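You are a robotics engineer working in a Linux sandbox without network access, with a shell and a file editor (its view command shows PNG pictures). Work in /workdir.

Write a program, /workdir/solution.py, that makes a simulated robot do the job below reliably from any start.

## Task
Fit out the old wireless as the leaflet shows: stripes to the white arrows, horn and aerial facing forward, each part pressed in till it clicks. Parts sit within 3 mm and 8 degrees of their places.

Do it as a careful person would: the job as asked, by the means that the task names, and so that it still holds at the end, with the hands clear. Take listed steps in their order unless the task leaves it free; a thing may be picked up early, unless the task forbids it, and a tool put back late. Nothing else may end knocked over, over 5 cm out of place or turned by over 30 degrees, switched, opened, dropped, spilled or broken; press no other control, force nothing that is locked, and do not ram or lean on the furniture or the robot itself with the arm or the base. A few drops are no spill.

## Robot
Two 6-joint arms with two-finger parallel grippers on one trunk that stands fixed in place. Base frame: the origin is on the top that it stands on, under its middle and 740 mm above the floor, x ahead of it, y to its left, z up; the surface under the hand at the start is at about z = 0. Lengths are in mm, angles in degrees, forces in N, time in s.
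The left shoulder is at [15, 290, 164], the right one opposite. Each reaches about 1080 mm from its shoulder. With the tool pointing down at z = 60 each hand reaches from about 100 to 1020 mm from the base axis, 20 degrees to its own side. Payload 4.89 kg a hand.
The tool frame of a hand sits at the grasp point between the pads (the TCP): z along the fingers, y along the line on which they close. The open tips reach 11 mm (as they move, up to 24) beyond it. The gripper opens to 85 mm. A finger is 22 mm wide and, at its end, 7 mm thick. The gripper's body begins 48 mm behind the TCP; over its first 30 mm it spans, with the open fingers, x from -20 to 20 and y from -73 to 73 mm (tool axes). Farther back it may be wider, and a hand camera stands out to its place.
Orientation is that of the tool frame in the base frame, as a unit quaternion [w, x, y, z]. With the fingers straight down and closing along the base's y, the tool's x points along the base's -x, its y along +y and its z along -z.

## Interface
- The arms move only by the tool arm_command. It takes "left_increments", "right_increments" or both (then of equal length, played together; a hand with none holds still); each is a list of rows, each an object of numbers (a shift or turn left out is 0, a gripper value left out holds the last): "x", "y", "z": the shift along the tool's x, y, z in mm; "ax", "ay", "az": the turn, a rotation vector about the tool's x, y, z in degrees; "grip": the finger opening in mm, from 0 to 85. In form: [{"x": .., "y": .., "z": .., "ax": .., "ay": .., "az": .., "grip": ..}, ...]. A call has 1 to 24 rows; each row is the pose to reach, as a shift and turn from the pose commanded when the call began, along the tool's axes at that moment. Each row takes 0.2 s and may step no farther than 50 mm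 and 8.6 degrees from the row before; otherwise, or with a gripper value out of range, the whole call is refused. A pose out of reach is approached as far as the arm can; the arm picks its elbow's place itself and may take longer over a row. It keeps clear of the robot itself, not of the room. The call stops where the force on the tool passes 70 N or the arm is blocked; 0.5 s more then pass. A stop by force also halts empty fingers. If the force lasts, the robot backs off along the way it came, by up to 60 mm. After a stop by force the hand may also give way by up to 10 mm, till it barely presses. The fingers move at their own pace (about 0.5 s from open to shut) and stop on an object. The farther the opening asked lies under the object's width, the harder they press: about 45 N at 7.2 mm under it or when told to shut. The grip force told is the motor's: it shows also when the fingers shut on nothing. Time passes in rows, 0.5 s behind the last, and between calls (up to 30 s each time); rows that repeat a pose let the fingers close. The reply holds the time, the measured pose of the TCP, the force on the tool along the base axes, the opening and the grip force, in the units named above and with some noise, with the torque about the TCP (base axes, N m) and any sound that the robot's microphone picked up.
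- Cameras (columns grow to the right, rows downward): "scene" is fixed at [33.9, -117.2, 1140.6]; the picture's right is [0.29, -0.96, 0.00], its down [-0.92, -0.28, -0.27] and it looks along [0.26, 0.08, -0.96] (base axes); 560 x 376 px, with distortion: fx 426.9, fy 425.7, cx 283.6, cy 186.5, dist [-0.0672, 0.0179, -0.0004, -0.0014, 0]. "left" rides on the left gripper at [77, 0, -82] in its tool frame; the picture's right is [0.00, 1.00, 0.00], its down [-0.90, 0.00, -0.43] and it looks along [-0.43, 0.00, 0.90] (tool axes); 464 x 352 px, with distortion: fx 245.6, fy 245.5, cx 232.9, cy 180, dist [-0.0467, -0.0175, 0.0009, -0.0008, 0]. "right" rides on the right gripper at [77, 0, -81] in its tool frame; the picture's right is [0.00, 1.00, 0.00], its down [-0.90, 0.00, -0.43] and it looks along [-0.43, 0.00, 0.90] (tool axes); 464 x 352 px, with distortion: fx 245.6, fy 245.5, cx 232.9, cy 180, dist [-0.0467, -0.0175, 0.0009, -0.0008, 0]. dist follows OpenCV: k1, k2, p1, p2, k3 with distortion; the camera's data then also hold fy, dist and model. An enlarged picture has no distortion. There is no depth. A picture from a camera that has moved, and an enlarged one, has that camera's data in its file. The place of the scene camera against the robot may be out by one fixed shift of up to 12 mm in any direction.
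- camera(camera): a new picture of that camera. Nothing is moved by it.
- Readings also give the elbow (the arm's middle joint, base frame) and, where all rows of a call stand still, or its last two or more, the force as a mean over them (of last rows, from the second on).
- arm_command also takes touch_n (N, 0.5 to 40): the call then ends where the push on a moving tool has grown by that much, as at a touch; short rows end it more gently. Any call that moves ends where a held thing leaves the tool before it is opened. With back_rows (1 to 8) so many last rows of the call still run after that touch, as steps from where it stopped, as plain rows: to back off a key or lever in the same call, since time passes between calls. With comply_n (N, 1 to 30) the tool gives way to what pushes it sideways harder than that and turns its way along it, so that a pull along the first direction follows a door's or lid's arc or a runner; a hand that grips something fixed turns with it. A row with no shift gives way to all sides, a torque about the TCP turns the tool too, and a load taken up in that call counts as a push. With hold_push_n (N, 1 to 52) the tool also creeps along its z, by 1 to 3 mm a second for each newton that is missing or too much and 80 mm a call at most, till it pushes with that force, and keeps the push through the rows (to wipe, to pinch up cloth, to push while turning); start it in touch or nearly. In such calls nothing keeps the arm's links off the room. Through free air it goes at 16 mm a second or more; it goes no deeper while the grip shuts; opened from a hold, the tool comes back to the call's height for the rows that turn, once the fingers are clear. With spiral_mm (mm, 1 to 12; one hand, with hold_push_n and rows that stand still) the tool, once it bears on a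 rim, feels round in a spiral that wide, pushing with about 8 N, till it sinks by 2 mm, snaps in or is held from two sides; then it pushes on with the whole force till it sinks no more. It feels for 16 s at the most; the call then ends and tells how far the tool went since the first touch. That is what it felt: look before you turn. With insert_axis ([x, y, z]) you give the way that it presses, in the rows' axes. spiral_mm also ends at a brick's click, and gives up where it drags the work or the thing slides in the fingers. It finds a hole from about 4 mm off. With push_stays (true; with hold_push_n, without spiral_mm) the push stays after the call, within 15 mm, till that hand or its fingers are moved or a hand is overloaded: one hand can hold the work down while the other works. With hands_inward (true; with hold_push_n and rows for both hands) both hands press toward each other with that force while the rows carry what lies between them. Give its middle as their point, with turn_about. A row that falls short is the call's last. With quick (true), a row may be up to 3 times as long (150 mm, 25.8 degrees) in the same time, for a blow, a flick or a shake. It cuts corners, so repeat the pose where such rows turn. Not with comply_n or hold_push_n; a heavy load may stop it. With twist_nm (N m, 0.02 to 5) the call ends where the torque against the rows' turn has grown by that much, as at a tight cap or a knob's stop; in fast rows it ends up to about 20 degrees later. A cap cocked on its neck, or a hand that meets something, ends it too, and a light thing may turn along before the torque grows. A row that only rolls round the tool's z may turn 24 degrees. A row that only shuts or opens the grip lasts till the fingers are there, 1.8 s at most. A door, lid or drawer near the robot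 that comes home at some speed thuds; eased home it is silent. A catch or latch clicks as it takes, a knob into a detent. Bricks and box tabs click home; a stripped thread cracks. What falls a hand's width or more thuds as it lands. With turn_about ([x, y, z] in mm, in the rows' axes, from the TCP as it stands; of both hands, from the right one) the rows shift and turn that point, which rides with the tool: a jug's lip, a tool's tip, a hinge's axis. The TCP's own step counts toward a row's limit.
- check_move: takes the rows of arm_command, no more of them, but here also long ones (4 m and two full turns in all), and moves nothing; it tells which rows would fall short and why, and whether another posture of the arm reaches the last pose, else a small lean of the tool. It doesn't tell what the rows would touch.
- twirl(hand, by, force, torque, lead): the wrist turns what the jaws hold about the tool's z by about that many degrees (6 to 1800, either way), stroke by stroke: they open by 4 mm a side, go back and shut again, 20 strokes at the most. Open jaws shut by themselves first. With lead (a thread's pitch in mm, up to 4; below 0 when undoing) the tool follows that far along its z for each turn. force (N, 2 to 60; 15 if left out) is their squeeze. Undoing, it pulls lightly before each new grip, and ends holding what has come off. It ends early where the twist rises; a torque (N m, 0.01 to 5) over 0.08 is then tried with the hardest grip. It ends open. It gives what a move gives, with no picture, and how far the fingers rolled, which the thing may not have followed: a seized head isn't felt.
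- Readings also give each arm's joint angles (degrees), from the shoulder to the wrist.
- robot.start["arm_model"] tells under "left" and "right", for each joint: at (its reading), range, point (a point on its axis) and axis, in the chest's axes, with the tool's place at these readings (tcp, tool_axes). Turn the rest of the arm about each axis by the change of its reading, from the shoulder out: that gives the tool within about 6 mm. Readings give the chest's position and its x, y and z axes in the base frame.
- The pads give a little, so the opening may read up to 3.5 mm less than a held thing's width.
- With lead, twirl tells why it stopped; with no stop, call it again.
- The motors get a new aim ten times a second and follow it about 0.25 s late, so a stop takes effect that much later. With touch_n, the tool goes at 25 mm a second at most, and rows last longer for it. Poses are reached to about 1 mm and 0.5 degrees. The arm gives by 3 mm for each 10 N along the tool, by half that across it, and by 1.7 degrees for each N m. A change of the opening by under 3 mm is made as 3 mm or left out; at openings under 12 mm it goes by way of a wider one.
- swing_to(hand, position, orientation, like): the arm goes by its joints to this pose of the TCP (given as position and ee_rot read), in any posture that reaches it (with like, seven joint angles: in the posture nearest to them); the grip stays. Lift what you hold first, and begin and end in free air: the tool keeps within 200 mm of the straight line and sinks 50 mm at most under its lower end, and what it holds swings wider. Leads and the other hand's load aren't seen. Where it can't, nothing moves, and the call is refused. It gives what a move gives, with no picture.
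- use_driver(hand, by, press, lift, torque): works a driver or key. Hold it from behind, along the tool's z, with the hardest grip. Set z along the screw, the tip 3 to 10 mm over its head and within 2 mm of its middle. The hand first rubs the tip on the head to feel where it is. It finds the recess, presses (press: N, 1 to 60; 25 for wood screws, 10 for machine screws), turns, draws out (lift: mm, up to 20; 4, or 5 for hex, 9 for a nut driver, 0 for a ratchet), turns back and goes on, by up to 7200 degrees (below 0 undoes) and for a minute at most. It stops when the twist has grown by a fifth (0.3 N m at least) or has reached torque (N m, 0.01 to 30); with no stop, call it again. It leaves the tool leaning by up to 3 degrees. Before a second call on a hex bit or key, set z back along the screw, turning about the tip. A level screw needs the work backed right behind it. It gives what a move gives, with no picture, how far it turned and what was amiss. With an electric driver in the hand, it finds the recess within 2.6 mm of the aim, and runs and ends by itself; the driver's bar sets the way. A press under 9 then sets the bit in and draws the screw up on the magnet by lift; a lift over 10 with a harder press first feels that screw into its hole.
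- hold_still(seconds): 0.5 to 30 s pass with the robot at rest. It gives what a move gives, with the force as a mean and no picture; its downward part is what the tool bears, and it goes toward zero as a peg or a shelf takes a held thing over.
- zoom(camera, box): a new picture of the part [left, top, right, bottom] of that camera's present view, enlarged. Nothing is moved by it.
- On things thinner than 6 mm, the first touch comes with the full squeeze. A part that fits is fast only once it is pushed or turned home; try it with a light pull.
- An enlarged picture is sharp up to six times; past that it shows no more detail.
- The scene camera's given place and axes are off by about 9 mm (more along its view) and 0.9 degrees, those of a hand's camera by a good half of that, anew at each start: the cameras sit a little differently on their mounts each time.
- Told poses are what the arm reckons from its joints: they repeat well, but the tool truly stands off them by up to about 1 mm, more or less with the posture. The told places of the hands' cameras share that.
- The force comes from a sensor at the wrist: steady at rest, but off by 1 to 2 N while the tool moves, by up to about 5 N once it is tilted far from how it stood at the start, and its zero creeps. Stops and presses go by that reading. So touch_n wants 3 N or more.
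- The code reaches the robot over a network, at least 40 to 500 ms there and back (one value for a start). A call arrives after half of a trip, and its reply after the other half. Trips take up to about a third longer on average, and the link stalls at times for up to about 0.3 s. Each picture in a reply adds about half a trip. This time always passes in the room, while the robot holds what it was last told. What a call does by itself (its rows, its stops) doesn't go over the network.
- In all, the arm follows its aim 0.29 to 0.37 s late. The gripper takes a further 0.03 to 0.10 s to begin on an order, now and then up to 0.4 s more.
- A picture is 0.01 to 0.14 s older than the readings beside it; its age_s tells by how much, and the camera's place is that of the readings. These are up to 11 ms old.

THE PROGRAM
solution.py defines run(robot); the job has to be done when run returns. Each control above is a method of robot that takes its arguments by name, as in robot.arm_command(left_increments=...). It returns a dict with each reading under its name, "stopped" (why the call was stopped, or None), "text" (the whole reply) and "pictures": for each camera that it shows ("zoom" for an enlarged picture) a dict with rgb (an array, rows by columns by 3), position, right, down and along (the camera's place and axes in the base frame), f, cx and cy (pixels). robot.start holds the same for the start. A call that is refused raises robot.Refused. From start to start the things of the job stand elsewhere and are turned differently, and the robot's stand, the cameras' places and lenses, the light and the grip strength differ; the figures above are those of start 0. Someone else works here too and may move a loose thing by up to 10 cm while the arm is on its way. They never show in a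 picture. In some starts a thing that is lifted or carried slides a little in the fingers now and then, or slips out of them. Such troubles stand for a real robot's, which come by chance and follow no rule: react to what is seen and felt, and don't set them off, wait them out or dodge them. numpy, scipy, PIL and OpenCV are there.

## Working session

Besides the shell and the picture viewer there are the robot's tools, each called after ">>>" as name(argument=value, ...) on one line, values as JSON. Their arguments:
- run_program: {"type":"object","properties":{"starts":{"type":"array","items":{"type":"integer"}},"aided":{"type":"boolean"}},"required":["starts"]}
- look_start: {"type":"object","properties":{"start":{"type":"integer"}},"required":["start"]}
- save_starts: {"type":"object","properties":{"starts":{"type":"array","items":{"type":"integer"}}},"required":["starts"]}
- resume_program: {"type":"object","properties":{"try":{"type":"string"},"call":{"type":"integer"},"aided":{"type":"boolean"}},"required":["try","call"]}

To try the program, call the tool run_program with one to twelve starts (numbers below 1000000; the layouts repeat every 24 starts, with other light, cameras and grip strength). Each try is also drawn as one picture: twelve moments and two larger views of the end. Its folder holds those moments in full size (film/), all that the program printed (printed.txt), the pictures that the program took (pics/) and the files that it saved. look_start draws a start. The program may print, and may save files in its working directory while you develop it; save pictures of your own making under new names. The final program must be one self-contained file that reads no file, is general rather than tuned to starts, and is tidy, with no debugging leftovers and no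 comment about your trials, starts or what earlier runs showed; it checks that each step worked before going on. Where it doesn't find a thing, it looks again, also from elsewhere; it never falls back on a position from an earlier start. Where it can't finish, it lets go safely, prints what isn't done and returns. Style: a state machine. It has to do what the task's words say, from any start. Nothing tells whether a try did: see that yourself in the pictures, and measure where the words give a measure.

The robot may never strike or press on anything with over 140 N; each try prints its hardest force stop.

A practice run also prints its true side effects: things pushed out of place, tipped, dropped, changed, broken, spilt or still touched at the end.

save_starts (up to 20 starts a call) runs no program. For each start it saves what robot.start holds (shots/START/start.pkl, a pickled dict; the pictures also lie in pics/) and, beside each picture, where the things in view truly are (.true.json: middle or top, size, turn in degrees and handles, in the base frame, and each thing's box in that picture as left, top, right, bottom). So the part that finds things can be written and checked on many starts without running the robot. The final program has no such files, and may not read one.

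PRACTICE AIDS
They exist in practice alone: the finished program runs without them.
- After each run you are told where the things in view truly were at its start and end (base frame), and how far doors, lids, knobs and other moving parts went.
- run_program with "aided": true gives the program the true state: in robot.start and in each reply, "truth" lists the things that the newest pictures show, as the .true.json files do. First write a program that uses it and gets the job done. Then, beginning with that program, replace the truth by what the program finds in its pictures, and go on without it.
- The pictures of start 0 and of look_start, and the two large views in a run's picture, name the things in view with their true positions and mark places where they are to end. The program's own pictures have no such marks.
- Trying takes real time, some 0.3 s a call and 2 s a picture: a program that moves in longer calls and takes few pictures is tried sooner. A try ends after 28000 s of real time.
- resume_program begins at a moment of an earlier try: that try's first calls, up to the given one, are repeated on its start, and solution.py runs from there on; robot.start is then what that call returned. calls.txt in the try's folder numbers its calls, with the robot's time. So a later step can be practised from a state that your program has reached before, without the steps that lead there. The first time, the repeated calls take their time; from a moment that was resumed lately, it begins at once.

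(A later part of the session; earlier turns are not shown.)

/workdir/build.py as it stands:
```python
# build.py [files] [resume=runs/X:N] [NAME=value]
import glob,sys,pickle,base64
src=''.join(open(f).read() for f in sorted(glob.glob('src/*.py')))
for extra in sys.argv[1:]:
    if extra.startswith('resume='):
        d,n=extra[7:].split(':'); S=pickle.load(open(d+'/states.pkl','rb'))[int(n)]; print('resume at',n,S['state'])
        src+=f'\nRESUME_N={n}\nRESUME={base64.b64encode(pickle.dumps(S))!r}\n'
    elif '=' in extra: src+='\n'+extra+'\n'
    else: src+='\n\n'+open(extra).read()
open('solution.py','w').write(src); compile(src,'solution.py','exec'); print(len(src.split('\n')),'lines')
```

```bash
cd /workdir
cut -c1-150 runs/012_start0/printed.txt | sed -n 1,150p
```

```text
[0 0s] FIND_SET 
[31 74s] SURVEY 
   [72] study horn q0.81 at [344. 307.  35.] err[-0.7  1.1  0.6] tilt 82/79 yaw -86/-89
   [72] find horn [344. 307.  35.]
   [77] study aerial q0.50 at [ 430. -249.  108.] err[ 0.3  0.8 -1.6] tilt 0/0 yaw -70/-70
   [77] find aerial [ 430. -249.  108.]
   [77] find red coil [ 393. -143.   19.]
   [77] find yellow coil [ 329. -325.   55.]
   [77] find green coil [ 329. -175.   59.]
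   [77] find output valve [303. 400.  27.]
   [88] study large knob q0.29 at [ 184. -322.   19.] err[ 2.9  1.6 -1.1] tilt 31/28 yaw -81/120
   [92] study large knob q0.17 at [ 214. -154.   15.] err[-4.1  5.8 -7.7] tilt 35/0 yaw -114/-106
   [97] study large knob q0.22 at [ 253. -191.   73.] err[ 34.6 -30.6  50.5] tilt 43/0 yaw 84/-106
   [103] study large knob q0.17 at [536. 515.  37.] err[318.4 675.4  14.2] tilt 19/0 yaw 114/-106
   [103] find large knob None
   [103] find small knob [ 289. -236.   23.]
   [103] find small knob [ 289. -236.   23.]
   [103] find radio valve [232. 432.  28.]
   [103] find radio valve [476. 287.  20.]
   [103] find radio valve [389. 435.  26.]
   [127] study large knob q0.51 at [ 180. -323.   20.] err[-0.6  0.8 -0.2] tilt 28/28 yaw 120/120
   [127] find large knob [ 180. -323.   20.]
[127 301s] EXAMINE radio valve
   [132] study radio valve q0.67 at [232. 433.  26.] err[ 0.2  0.  -0.5] tilt 85/86 yaw -26/101
   [133] stripe 0.88 views 3 elev 9
[133 312s] PICK right site 2 depth 19 cost 3.4 lean 2 open 39 w 85.0
   [139] last look d[-0.1 -0.2  1. ] r[ 0.1 -0.2 -0. ] err[-0.4 -0.8 -0.5] tilt 85/86 yaw 97/101
   [144] track 1v q0.48 s0.00 d[ 0.5  0.2 -0.7] r[ 0.1 -0.4 -1. ] err[-0.2 -0.2 -0.8] tilt 85/86 yaw 96/101
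[144 346s] HAND_OVER left site 0 depth 5 cost 0.3 lean 0 open 46 w 25.6
   [151] track 2v q0.49 s0.00 d[ 0.9 -0.4  0.6] r[ 0.4 -0.1  0.1] err[-1.9  0.6  1.7] tilt 42/43 yaw 4/5
[156 372s] CARRY left site 0 depth 5 cost 0.3 lean 0 open 46 w 34.4
   [159] set True [-0.2 -0.6  0.2] -0.05
   [160] track 1v q0.44 s0.00 d[-0.1 -0.9 -1.1] r[-0.2 -0.  -0.1] err[ 0.8 -0.2  0.8] tilt 0/1 yaw 81/82
   [164] track 2v q0.55 s1.09 d[-0.   0.1 -0.5] r[ 0.2 -0.1  1.6] err[ 0.5 -0.3  0.5] tilt 0/1 yaw 82/82
[164 391s] PRESS 
     [166] stop:  touch [[0.6, -0.8, -2.2]]
   [166] height 6.7 off [ 0.1 -0.2] w 34.4
     [167] stop:  it sank and bears again, or is held from two sides [[0.6, -3.0, -7.3]]
     [167] the left tool went since the first touch: [0.7, 3.6, -4.7]
     [167] heard: snap
[170 412s] EXAMINE radio valve
   [175] study radio valve q0.59 at [476. 289.  19.] err[-2.5  1.3 -3.1] tilt 106/102 yaw -7/59
   [181] stripe 0.53 views 5 elev -41
[181 439s] PICK left site 2 depth 16 cost 3.4 lean 8 open 39 w 39.2
   [185] last look d[1.5 3.2 1.8] r[-2.1  2.2  0. ] err[-0.6 -0.9 -0.5] tilt 103/102 yaw 53/59
   [190] track 1v q0.38 s0.00 d[-20.1 -18.7  -3.4] r[ 33.5 -35.4  -0.3] err[-6.7  2.5 -9.4] tilt 151/133 yaw 24/42
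[190 466s] LAY_DOWN 
!! radio valve: there is no way to set it in
[190 466s] RECOVER 
   [193] track 1v q0.42 s0.00 d[0.2 0.4 0.4] r[-0.1 -0.1 -0.3] err[-5.9  2.3 -9.8] tilt 151/133 yaw 24/42
   [201] track 2v q0.35 s0.00 d[ 6.7  6.2 -7.1] r[-9.6 10.4 -0. ] err[ 0.3 -0.9  2. ] tilt 157/157 yaw 151/164
   [204] stripe 0.56 views 3 elev 10
[204 490s] HAND_OVER right site 0 depth 5 cost 0.5 lean 0 open 46 w 25.6
   [209] track 2v q0.42 s0.00 d[0.  0.8 0.8] r[-3.3  1.5  0. ] err[-0.1 -0.4 -0.4] tilt 47/47 yaw -24/-22
[214 514s] CARRY right site 0 depth 5 cost 0.5 lean 0 open 46 w 34.4
   [217] set True [ 0.3  0.3 -0.3] -0.02
   [218] track 1v q0.48 s0.00 d[-0.3 -0.4  0.4] r[0.1 0.4 0.1] err[-0.1 -0.6  0.5] tilt 0/0 yaw 81/82
   [221] track 2v q0.53 s1.04 d[ 0.3  0.3 -0.5] r[0.1 0.2 0.9] err[-0.4 -0.3 -0. ] tilt 1/0 yaw 82/82
[221 525s] PRESS 
     [223] stop:  touch [[-0.1, 0.3, 0.4]]
   [223] height 6.2 off [-0.5 -0.1] w 34.4
   [223] height 6.2 off [-0.5 -0.1] w 34.4
     [224] heard: snap
[227 540s] EXAMINE radio valve
   [233] study radio valve q0.66 at [389. 437.  27.] err[ 0.6  0.1 -0.4] tilt 85/86 yaw -170/-26
   [235] stripe 0.78 views 3 elev 11
[235 565s] PICK left site 0 depth 16 cost 3.2 lean 47 open 48 w 35.2
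   [243] last look d[ 0.4 -0.5 -0.5] r[-0.1 -0.9 -0. ] err[ 0.2 -0.4  0. ] tilt 86/86 yaw -22/-26
   [248] track 1v q0.62 s0.00 d[-0.4 -0.4 -0.1] r[-0.3  0.2  1.7] err[ 0.2 -0.1 -0.8] tilt 86/86 yaw -20/-27
[248 594s] CARRY left site 0 depth 16 cost 1.5 lean 37 open 40 w 34.4
   [251] set True [0.1 0.1 0.5] 0.06
   [252] track 1v q0.52 s0.00 d[ 0.8 -0.   0.5] r[-0.2 -1.  -1.6] err[-0.7 -0.5 -0.1] tilt 1/0 yaw 79/77
   [255] track 2v q0.57 s1.09 d[ 0.3  0.  -0.2] r[ 0.4  1.  -2. ] err[-0.6 -0.2 -0.1] tilt 1/0 yaw 77/77
[255 610s] PRESS 
     [257] stop:  touch [[0.5, -0.5, -3.0]]
   [257] height 6.1 off [ 0.4 -0.1] w 34.4
   [257] height 6.1 off [ 0.4 -0.1] w 34.4
     [258] heard: snap
[261 624s] EXAMINE output valve
   [266] study output valve q0.79 at [303. 401.  26.] err[ 0.7  0.4 -1. ] tilt 85/86 yaw -172/-39
   [275] stripe 0.88 views 5 elev 10
[275 660s] PICK right site 2 depth 19 cost 3.9 lean 5 open 39 w 39.2
   [279] last look d[-0.  -0.2  0. ] r[-0.  -0.6  0. ] err[ 0.5  0.5 -1. ] tilt 85/86 yaw -38/-39
   [284] track 1v q0.30 s0.00 d[ -9.4   1.6 -21.6] r[ -9.  -51.    0.2] err[ -4.  -15.3   0.6] tilt 137/102 yaw 62/28
   [292] track 2v q0.70 s0.00 d[10.8 -2.2 12.3] r[ 6.6 34.8  0.8] err[-1.2 -0.2 -1.2] tilt 116/116 yaw 5/3
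   [301] stripe 0.19 views 5 elev -11
[301 728s] HAND_OVER left site 0 depth 5 cost 0.6 lean 0 open 46 w 25.6
   [307] track 2v q0.69 s0.00 d[-1.3 -0.1 -0.6] r[ 0.3  0.3 -0.7] err[-0.8 -0.1 -0.1] tilt 69/69 yaw -124/57
[312 754s] CARRY left site 0 depth 5 cost 0.6 lean 0 open 46 w 33.9
   [315] set True [ 0.  -0.2  0.2] -0.02
   [316] track 1v q0.65 s0.00 d[-0.5  0.1 -0.3] r[-0.2  0.2  0.2] err[-0.2  0.1  0.6] tilt 0/0 yaw 81/-98
   [319] track 2v q0.80 s-0.09 d[ 0.  -0.1  0.2] r[0.3 0.3 1. ] err[0.  0.2 0.8] tilt 0/0 yaw 82/-98
   [323] track 3v q0.76 s-0.09 d[ 0. -0. -0.] r[ 0.  -0.1 -0.9] err[0.1 0.2 0.8] tilt 0/0 yaw 81/-98
!! output valve: it cannot be made out in the hand
[323 775s] RECOVER 
   [325] track 1v q0.64 s0.00 d[ 0.1  0.1 -0.1] r[-0.2 -0.1 -0.1] err[-0.   0.2  0.6] tilt 0/0 yaw 81/-98
   [330] track 2v q0.76 s0.32 d[ 0.  -0.1 -0.3] r[-0.1  0.3 -0.6] err[-0.5 -0.2  0.6] tilt 30/30 yaw 48/-131
   [337] stripe 0.08 views 5 elev -25
[337 804s] CARRY left site 0 depth 6 cost 1.0 lean 1 open 40 w 33.9
   [340] set True [-0.2 -0.  -0.9] -0.11
   [341] track 1v q0.59 s0.00 d[-0.4 -0.2 -0.1] r[-0.  -0.1  0.1] err[-0.4 -0.1  0.3] tilt 0/0 yaw 80/101
   [344] track 2v q0.74 s1.26 d[-0.1 -0.1  0. ] r[ 0.2  0.4 20.5] err[-0.3  0.   0.1] tilt 1/0 yaw 101/101
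[344 820s] CARRY left site 0 depth 6 cost 1.0 lean 0 open 40 w 33.9
   [346] set True [0.1 0.2 0.3] 0.04
   [347] track 1v q0.60 s0.00 d[ 0.8 -0.2 -1. ] r[0.8 0.4 0.9] err[-0.  -0.4 -0.8] tilt 1/0 yaw 82/81
   [349] track 2v q0.75 s0.95 d[-0.5  0.6  0.7] r[-0.2 -0.4 -0.9] err[-0.6 -0.8 -0.1] tilt 1/0 yaw 81/81
[349 824s] PRESS 
     [351] stop:  touch [[-0.8, -0.1, -0.2]]
   [351] height 8.7 off [0.5 0.1] w 33.9
     [352] stop:  it sank and bears again, or is held from two sides [[-0.4, -1.2, 2.0]]
     [352] the left tool went since the first touch: [0.1, 0.1, -7.6]
     [352] heard: snap
[354 838s] EXAMINE red coil
   [359] study red coil q0.69 at [ 394. -143.   20.] err[-0.8 -1.2 -0.4] tilt 91/91 yaw 22/22
[359 850s] PUSH 
   [363] last look d[0.3 0.1 0.2] r[-0.7  0.1 -0.4] err[-0.4 -1.3 -0.2] tilt 91/91 yaw 22/22
!! red coil: it had to be pushed clear first
[367 876s] RECOVER 
[368 877s] EXAMINE yellow coil
   [373] study yellow coil q0.62 at [ 329. -325.   57.] err[-0.5  0.   1.9] tilt 2/0 yaw 90/-90
[373 887s] PICK left site 0 depth 11 cost 0.5 lean 2 open 28 w 0.0
   [378] last look d[-0.2 -0.5 -0.1] r[ 0.1 -0.1  0.1] err[-0.1 -0.2  1.8] tilt 2/0 yaw 90/-90
   [383] track 1v q0.58  d[-6.9  0.1  6.4] r[ 1.1 39.1  0.9] err[-0.4 -6.5  8.5] tilt 40/0 yaw 91/-90
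[383 909s] LAY_DOWN 
!! yellow coil: there is no way to set it in
[383 909s] RECOVER 
   [385] track 1v q0.58  d[ 0.4 -0.1 -0.4] r[-0.2 -0.8  0.1] err[-0.2 -6.4  7.9] tilt 39/0 yaw 91/-90
   [391] track 2v q0.51  d[17.4  0.1 -1.6] r[ -0.2 -36.4  -2.1] err[ 5.   2.8 -2.8] tilt 9/11 yaw 28/-150
[391 921s] CARRY left site 0 depth 17 cost 0.5 lean 2 open 20 w 14.7
   [393] set True [ 0.  -0.3  0.1] 0.06
   [394] track 1v q0.59  d[-6.7 -0.2  3.5] r[-0.5  2.7 -0. ] err[-0.7 -1.1  2.6] tilt 3/3 yaw 81/-98
   [398] track 2v q0.65  d[-0.1 -0.5 -0.9] r[ 0.  -1.9  2.1] err[-0.1 -1.3  1.7] tilt 1/3 yaw 83/-98
[398 930s] CARRY left site 0 depth 14 cost 0.5 lean 3 open 20 w 14.7
   [400] set True [ 0.2  0.1 -0.1] -0.04
   [401] track 1v q0.54  d[-6.6  0.3  1.4] r[ 0.9 31.  -0.4] err[-1.8 -7.7  3. ] tilt 31/4 yaw 81/-100
   [404] track 2v q0.51  d[ 1.5 -0.5  0.4] r[-1. -6.  0.] err[-0.9 -6.3  2.7] tilt 25/4 yaw 81/-100
[404 934s] CARRY left site 0 depth 16 cost 1.7 lean 28 open 20 w 14.7
   [407] set True [-0.2 -0.   0.2] -0.02
   [408] track 1v q0.60  d[-0.4  0.   0.7] r[0.  0.  0.1] err[-0.8 -6.5  0.4] tilt 0/29 yaw 81/-100
   [411] track 2v q0.28  d[ 0.6  0.2 -0.8] r[ 0.3 -3.7  0.2] err[-0.8 -5.8 -0.4] tilt 3/29 yaw 81/-100
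   [414] track 3v q0.42  d[-0.4  0.  -0.1] r[ 0.1  2.3 -0.2] err[-1.  -6.4 -0.5] tilt 1/29 yaw 81/-100
[414 953s] PRESS 
     [416] stop:  touch [[1.3, -0.4, 1.3]]
   [416] height 11.4 off [0.1 0.5] w 14.7
     [417] the left tool went since the first touch: [-2.2, -7.0, -3.4]
   [417] height 8.2 off [-6.1  1.4] w 14.7
!! yellow coil: it did not click home
[417 975s] RECOVER 
   [421] track 1v q0.58  d[ 0.3 -0.1  0.9] r[-0.5  0.3 -0.5] err[-1.4 -6.8  0.9] tilt 1/28 yaw 77/-103
   [429] track 2v q0.51  d[-1.5 -0.3 -1.5] r[-0.4  6.2 -0.4] err[-7.2 -4.1 -0.8] tilt 17/31 yaw 24/-146
```

```bash
cd /workdir && wc -l src/*.py rec.py build.py
```

```text
    91 src/a_geom.py
   152 src/b_shape.py
    84 src/c_models.py
    76 src/c_parts.py
   116 src/d_view.py
   173 src/e_find.py
    68 src/e_fit.py
   114 src/f_set.py
   110 src/g_arm.py
   123 src/h_world.py
   181 src/i_rig.py
    58 src/j_calib.py
   234 src/k_plan.py
   149 src/l_sight.py
   315 src/m_job.py
    81 rec.py
    10 build.py
  2135 total
```

```bash
cd /workdir && cat src/m_job.py
```

```text
# ---------------------------------------------------------------- the job

SETBACKS = 9
AWKWARD = 7.5
PRESS_N = 50.0


class Fitter:
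    """The state machine: each state is a method that does one step, checks it and gives the next state."""

    def __init__(self, robot):
        self.parts, self.boards = list_parts(), list_boards()
        self.set = Thing("set", set_shape())
        self.leaflet = Thing("leaflet", leaflet_shape(620), np.eye(4))
        self.unseen = Thing("unseen", unseen_shape(212), np.eye(4))
        self.unseen.opaque = False
        self.world = World([self.set, self.leaflet, self.unseen, *self.boards, *self.parts])
        self.rig = Rig(robot, self.world)
        self.sight = Sight(self.rig, self.set)
        self.part = self.grasp = self.meeting = None
        self.setbacks, self.shunned, self.rounds = 0, [], 0

    def run(self):
        state = self.find_set
        while state:
            try:
                state = state()
            except (Setback, self.rig.robot.Refused) as trouble:
                state = self.after(trouble, state)

    def after(self, trouble, state):
        """Counts a setback, and gives the state that deals with it."""
        culprit = self.part or self
        culprit.setbacks += 1
        print(f"{self.part.name if self.part else 'setting out'}: {trouble}")
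        if state in (self.give_up, self.finish):
            return self.finish if state == self.give_up else self.report
        if culprit.setbacks > SETBACKS:
            return self.give_up
        return self.recover if self.part else state

    @property
    def carrier(self):
        return next((hand for hand in self.rig.hands if hand.load), None)

    def seats(self):
        """The poses in which the part may sit in the first of its sockets that is free."""
        taken = [part.seat for part in self.parts if part.seat is not None]
        free = [seat for seat in self.part.seats if all(gap(seat, other)[0] > 5 for other in taken)]
        return [self.set.place @ seat for seat in free if gap(seat, free[0])[0] < 5]

    def seat(self):
        return min(self.seats(), key=lambda seat: gap(seat, self.grasp.seat)[1])

    def find_set(self):
        self.set.place = calibrate(self.rig, locate_set(self.rig))
        return self.survey

    def survey(self):
        """Finds the boards, then the tall parts, and then the others."""
        views = self.sight.sweep(CELLS)
        search_boards(views, self.boards, self.world)
        if any(board.place is None for board in self.boards):
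            raise Setback("a board is not to be seen")
        self.leaflet.shape, self.leaflet.place = leaflet_shape(245), shift(y=self.boards[1].place[1, 3])
        for kinds, top in ((("horn", "aerial"), 212), (("coil", "valve", "knob"), 112)):
            self.unseen.shape = unseen_shape(top)
            for again in (False, True):
                missing = [part for kind in kinds for part in self.parts if part.kind == kind and part.place is None]
                if missing and again:
                    views += self.sight.sweep(CELLS, 1, 320)
                for part in sorted(missing, key=lambda part: part.name == "radio valve"):
                    self.sight.find(part, views)
        self.unseen.place = None
        return self.choose

    def choose(self):
        """Takes up a part of the leaflet's first open step."""
        open_parts = [part for part in self.parts if part.seat is None]
        if not open_parts:
            self.part = None
            return self.finish
        step = [part for part in open_parts if part.step == open_parts[0].step]
        self.part = min(step, key=lambda part: part.setbacks + (part.place is None))
        return self.seek if self.part.place is None else self.examine

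    def seek(self):
        """Looks for the part where it was last, and then all over the table."""
        part, sight = self.part, self.sight
        if any(sight.find_near(part, point) for point in part.traces[::-1][:2]):
            return self.examine
        if sight.find(part, sight.sweep(CELLS + FAR_CELLS), top=130.0):
            return self.examine
        part.setbacks += 2
        raise Setback("it is not to be seen")

    def examine(self):
        """Measures the part from close by and plans how to take it."""
        part = self.part
        place, quality = self.sight.study(part, part.place)
        if quality < SURE - 0.08:
            part.lose()
            return self.seek
        if part.kind == "valve":
            place = self.sight.seek_stripe(part, place, self.sight.close_views, self.rig.hands)
        part.place = place
        self.grasp = plan_pick(self.world, self.rig.hands, part, place, self.seats(), self.shunned)
        return self.pick if self.grasp and (self.grasp.cost < AWKWARD or part.setbacks > 1) else self.push

    def push(self):
        """Pushes a part that is hemmed in out into the open."""
        plan = plan_push(self.world, self.rig.hands, self.part)
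        if not plan:
            if self.grasp:
                return self.pick
            raise Setback("the fingers have no room round it")
        hand, begin, end = plan
        self.rig.grip(hand, 0)
        self.rig.travel(hand, shift(z=STANDOFF) @ begin, [begin, end])
        self.last_look(hand)
        stop = self.rig.glide(hand, begin, 5, touch_n=6) or self.rig.glide(hand, end, 4, touch_n=8)
        if not stop or gap(hand.tool, begin)[0] > 10:
            self.part.place = shift(*(hand.tool[:3, 3] - begin[:3, 3]) * (0.8, 0.8, 0)) @ self.part.place
        self.rig.glide(hand, blend(hand.tool, begin, 0.1), 4, touch_n=10)
        self.rig.glide(hand, shift(z=STANDOFF) @ hand.tool, 8, touch_n=15)
        raise Setback("it had to be pushed clear first")

    def last_look(self, hand):
        """Makes sure, with the camera of the hand that is about to touch it, that the part still lies there."""
        part, others = self.part, self.world.standing([self.part])
        views = [self.sight.own_view(hand, part, part.place), *self.sight.close_views]
        place, _ = match(part, part.place, views, others, (4, 2.5, 1.5), wobbles=[0.1] + [0.9 if v.hand is hand else 1.6 for v in views[1:]])
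        if match(part, place, views[:1], others, (2,))[1] < LIKELY or gap(place @ shift(*part.shape.middle), part.place @ shift(*part.shape.middle))[0] > 5:
            raise Setback("it is no longer where it was")
        part.place = place

    def close_on(self, grasp, place):
        """Brings the open hand round the part at this place and shuts it; gives how the part then sits in it."""
        hand, site = grasp.hand, grasp.site
        goal = grasp.tool(place)
        self.rig.glide(hand, grasp.tool(place, 42), 6, touch_n=8)
        self.rig.glide(hand, goal, 5, touch_n=7)
        if gap(hand.tool, goal)[0] < 2.8:
            self.rig.grip(hand, site.width - 14)
            if self.rig.holds(hand, site):
                hold = inv(hand.tool) @ place
                return shift(y=-apply(hold, site.at)[1]) @ hold
            self.rig.grip(hand, grasp.opening)
        self.shunned.append(goal)
        self.rig.glide(hand, hand.tool @ shift(*grasp.way * STANDOFF), 6, touch_n=20)
        raise Setback("the fingers did not get hold of it")

    def pick(self):
        part, grasp, hand = self.part, self.grasp, self.grasp.hand
        goal = grasp.tool(part.place)
        self.rig.grip(hand, grasp.opening)
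        self.rig.travel(hand, grasp.tool(part.place, STANDOFF), [goal, shift(z=STANDOFF) @ goal])
        self.last_look(hand)
        hand.hold = self.close_on(grasp, part.place)
        hand.load, hand.site = part, grasp.site
        part.lose()
        stop = self.rig.glide(hand, shift(z=STANDOFF) @ hand.tool, 6, touch_n=30)
        self.rig.check_load(hand)
        if stop:
            raise Setback("it does not come free")
        return self.inspect

    def inspect(self):
        """Sees how the part sits in the hand, and decides which hand sets it in."""
        hand, part, sight = self.carrier, self.part, self.sight
        views, stripe = [sight.own_view(hand, part, hand.tool @ hand.hold)], sight.stripe
        if sight.track(hand, views) < SURE - 0.08 or (part.kind == "valve" and max(stripe, sight.stripe) < CLEAR_STRIPE) or self.rounds:
            self.lift_clear(hand)
            views = [sight.own_view(hand, part, hand.tool @ hand.hold)]
            views.append(sight.side_view(hand, views))
            sight.track(hand, views)
            if part.kind == "valve" and sight.stripe < CLEAR_STRIPE:
                hand.hold = inv(hand.tool) @ sight.seek_stripe(part, hand.tool @ hand.hold, views, [hand.other])
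        return self.decide

    def lift_clear(self, hand):
        """Holds the load out over the middle of the table, a valve with its stripe where the other camera can see it."""
        tools = MEETINGS[(MEETINGS[:, 2, 3] < 310) & (MEETINGS[:, 2, 2] < -0.3)]
        q, ok = hand.arm.joints(tools)
        costs = np.abs(q - hand.q) @ JOINT_MM / 600 + (tools @ hand.hold)[:, :3, 1] @ unit(Z - hand.other.arm.side * Y) + 9 * ~ok
        best = np.argsort(costs)[:60]
        for k in best[self.world.clearance(hand, q[best], hand.other.arm.column()) > TRAVEL_GAP][:1]:
            self.rig.travel(hand, tools[k])

    def decide(self):
        hand = self.carrier
        self.grasp, self.meeting = plan_carry(self.world, self.part, Grasp(hand, hand.site, hand.hold), self.seats())
        if not self.grasp:
            return self.lay_down
        return self.carry if self.grasp.hand is hand else self.hand_over

    def hand_over(self):
        part, giver, grasp, taker = self.part, self.carrier, self.grasp, self.grasp.hand
        planned = giver.hold
        self.rig.grip(taker, grasp.opening)
        self.rig.travel(giver, self.meeting @ inv(planned), [self.meeting @ inv(planned) @ shift(z=-STANDOFF)])
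        self.rig.travel(taker, grasp.tool(giver.tool @ planned, STANDOFF + 15))
        self.sight.track(giver, [self.sight.own_view(hand, part, giver.tool @ planned) for hand in (giver, taker)])
        if gap(giver.hold @ inv(grasp.hold), planned @ inv(grasp.hold))[0] > 1.5 and self.rounds < 3:
            retaken = Grasp(taker, grasp.site, grasp.hold, seat=grasp.seat)
            if not crossings(part, Grasp(giver, giver.site, giver.hold), [retaken]):
                self.rounds += 1
                return self.decide
        hold = self.close_on(grasp, giver.tool @ giver.hold)
        taker.load, taker.site, taker.hold, giver.load = part, grasp.site, hold, None
        self.rig.grip(giver, giver.site.width + 9)
        self.rig.glide(giver, giver.tool @ shift(z=-STANDOFF - 15), 7, touch_n=15)
        self.rig.check_load(taker)
        self.rounds = 0
        return self.carry

    def hover(self, hand):
        return shift(z=self.part.plunge + HOVER) @ self.seat() @ inv(hand.hold)

    def carry(self):
        hand = self.carrier
        self.rig.travel(hand, self.hover(hand), [self.seat() @ inv(hand.hold)])
        return self.align

    def align(self):
        """Measures the part against the set's marks as it hangs over its socket, and sets it square above it."""
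        hand, part, sight = self.carrier, self.part, self.sight
        found = sight.follow_set(self.rig.look(hand))
        views = [sight.own_view(hand, part, hand.tool @ hand.hold)]
        quality = sight.track(hand, views)
        if part.shape.reach > 48 or part.setbacks or quality < SURE or not found:
            views.append(sight.side_view(hand, views))
            quality = sight.track(hand, views)
        if quality < SURE - 0.08 or (part.kind == "valve" and sight.stripe < CLEAR_STRIPE):
            views.append(sight.side_view(hand, views))
            quality = sight.track(hand, views)
        self.rig.check_load(hand)
        if quality < LIKELY or (part.kind == "valve" and sight.stripe < CLEAR_STRIPE):
            raise Setback("it cannot be made out in the hand")
        if np.less(gap(hand.tool, self.hover(hand)), (5, 5)).all():
            return self.press
        self.rounds += 1
        if self.rounds > 4:
            raise Setback("it does not stay put in the hand")
        return self.decide

    def height(self, hand):
        """How far the load is above its seat."""
        return (hand.tool @ hand.hold)[2, 3] - self.seat()[2, 3]

    def bear_down(self, hand, newtons, rows, **options):
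        """Presses the load down along its socket."""
        self.rig.command(hand, rows, hold_push_n=newtons, insert_axis=(-hand.tool[2, :3]).tolist(), **options)

    def press(self):
        hand, part = self.carrier, self.part
        home = self.seat() @ inv(hand.hold)
        self.rig.make_way(hand, hand.arm.joints(np.array([home, home @ shift(*self.grasp.way * STANDOFF)]))[0])
        self.rig.glide(hand, shift(z=part.plunge + 5) @ home, 4, touch_n=8)
        self.rig.clicks = 0
        self.rig.glide(hand, shift(z=-1) @ home, 3, touch_n=5)
        if self.height(hand) > 6.5:
            self.bear_down(hand, 25.0, [{}] * 3, spiral_mm=4.0)
        if not self.rig.clicks and self.height(hand) < 6.5:
            self.bear_down(hand, PRESS_N, [{}] * 8)
        self.rig.check_load(hand)
        if not self.rig.clicks:
            raise Setback("it did not click home")
        return self.release

    def release(self):
        hand, part = self.carrier, self.part
        part.place = self.seat()
        part.seat, hand.load = inv(self.set.place) @ part.place, None
        self.rig.grip(hand, hand.site.width + RELEASE)
        self.rig.glide(hand, hand.tool @ shift(*self.grasp.way * STANDOFF), 6, touch_n=20)
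        self.rounds = 0
        return self.check

    def check(self):
        return self.choose

    def recover(self):
        """Draws a held part clear to try again; else takes the hands up and starts afresh."""
        self.rig.wait()
        hand = self.carrier
        if hand and not (hand.squeeze > 8 and hand.width > 3):
            self.part.traces.append(apply(hand.tool @ hand.hold, self.part.shape.middle))
            hand.load = hand = None
        for each in self.rig.hands:
            if self.world.clearance(each, each.q, each.other.arm.column())[0] < 8:
                self.rig.glide(each, shift(z=35) @ each.tool, 6, touch_n=30)
        self.rounds = 1 if hand else 0
        return self.inspect if hand else self.choose

    def lay_down(self):
        raise Setback("there is no way to set it in")

    def give_up(self):
        return self.finish

    def finish(self):
        for hand in self.rig.hands:
            self.rig.send_to_rest(hand, hand.other.balls()[None])
        return self.report

    def report(self):
        missing = [part.name for part in self.parts if part.seat is None]
        print("Not fitted: " + ", ".join(missing) if missing else "The wireless is fitted out.")


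def run(robot):
    Fitter(robot).run()
```

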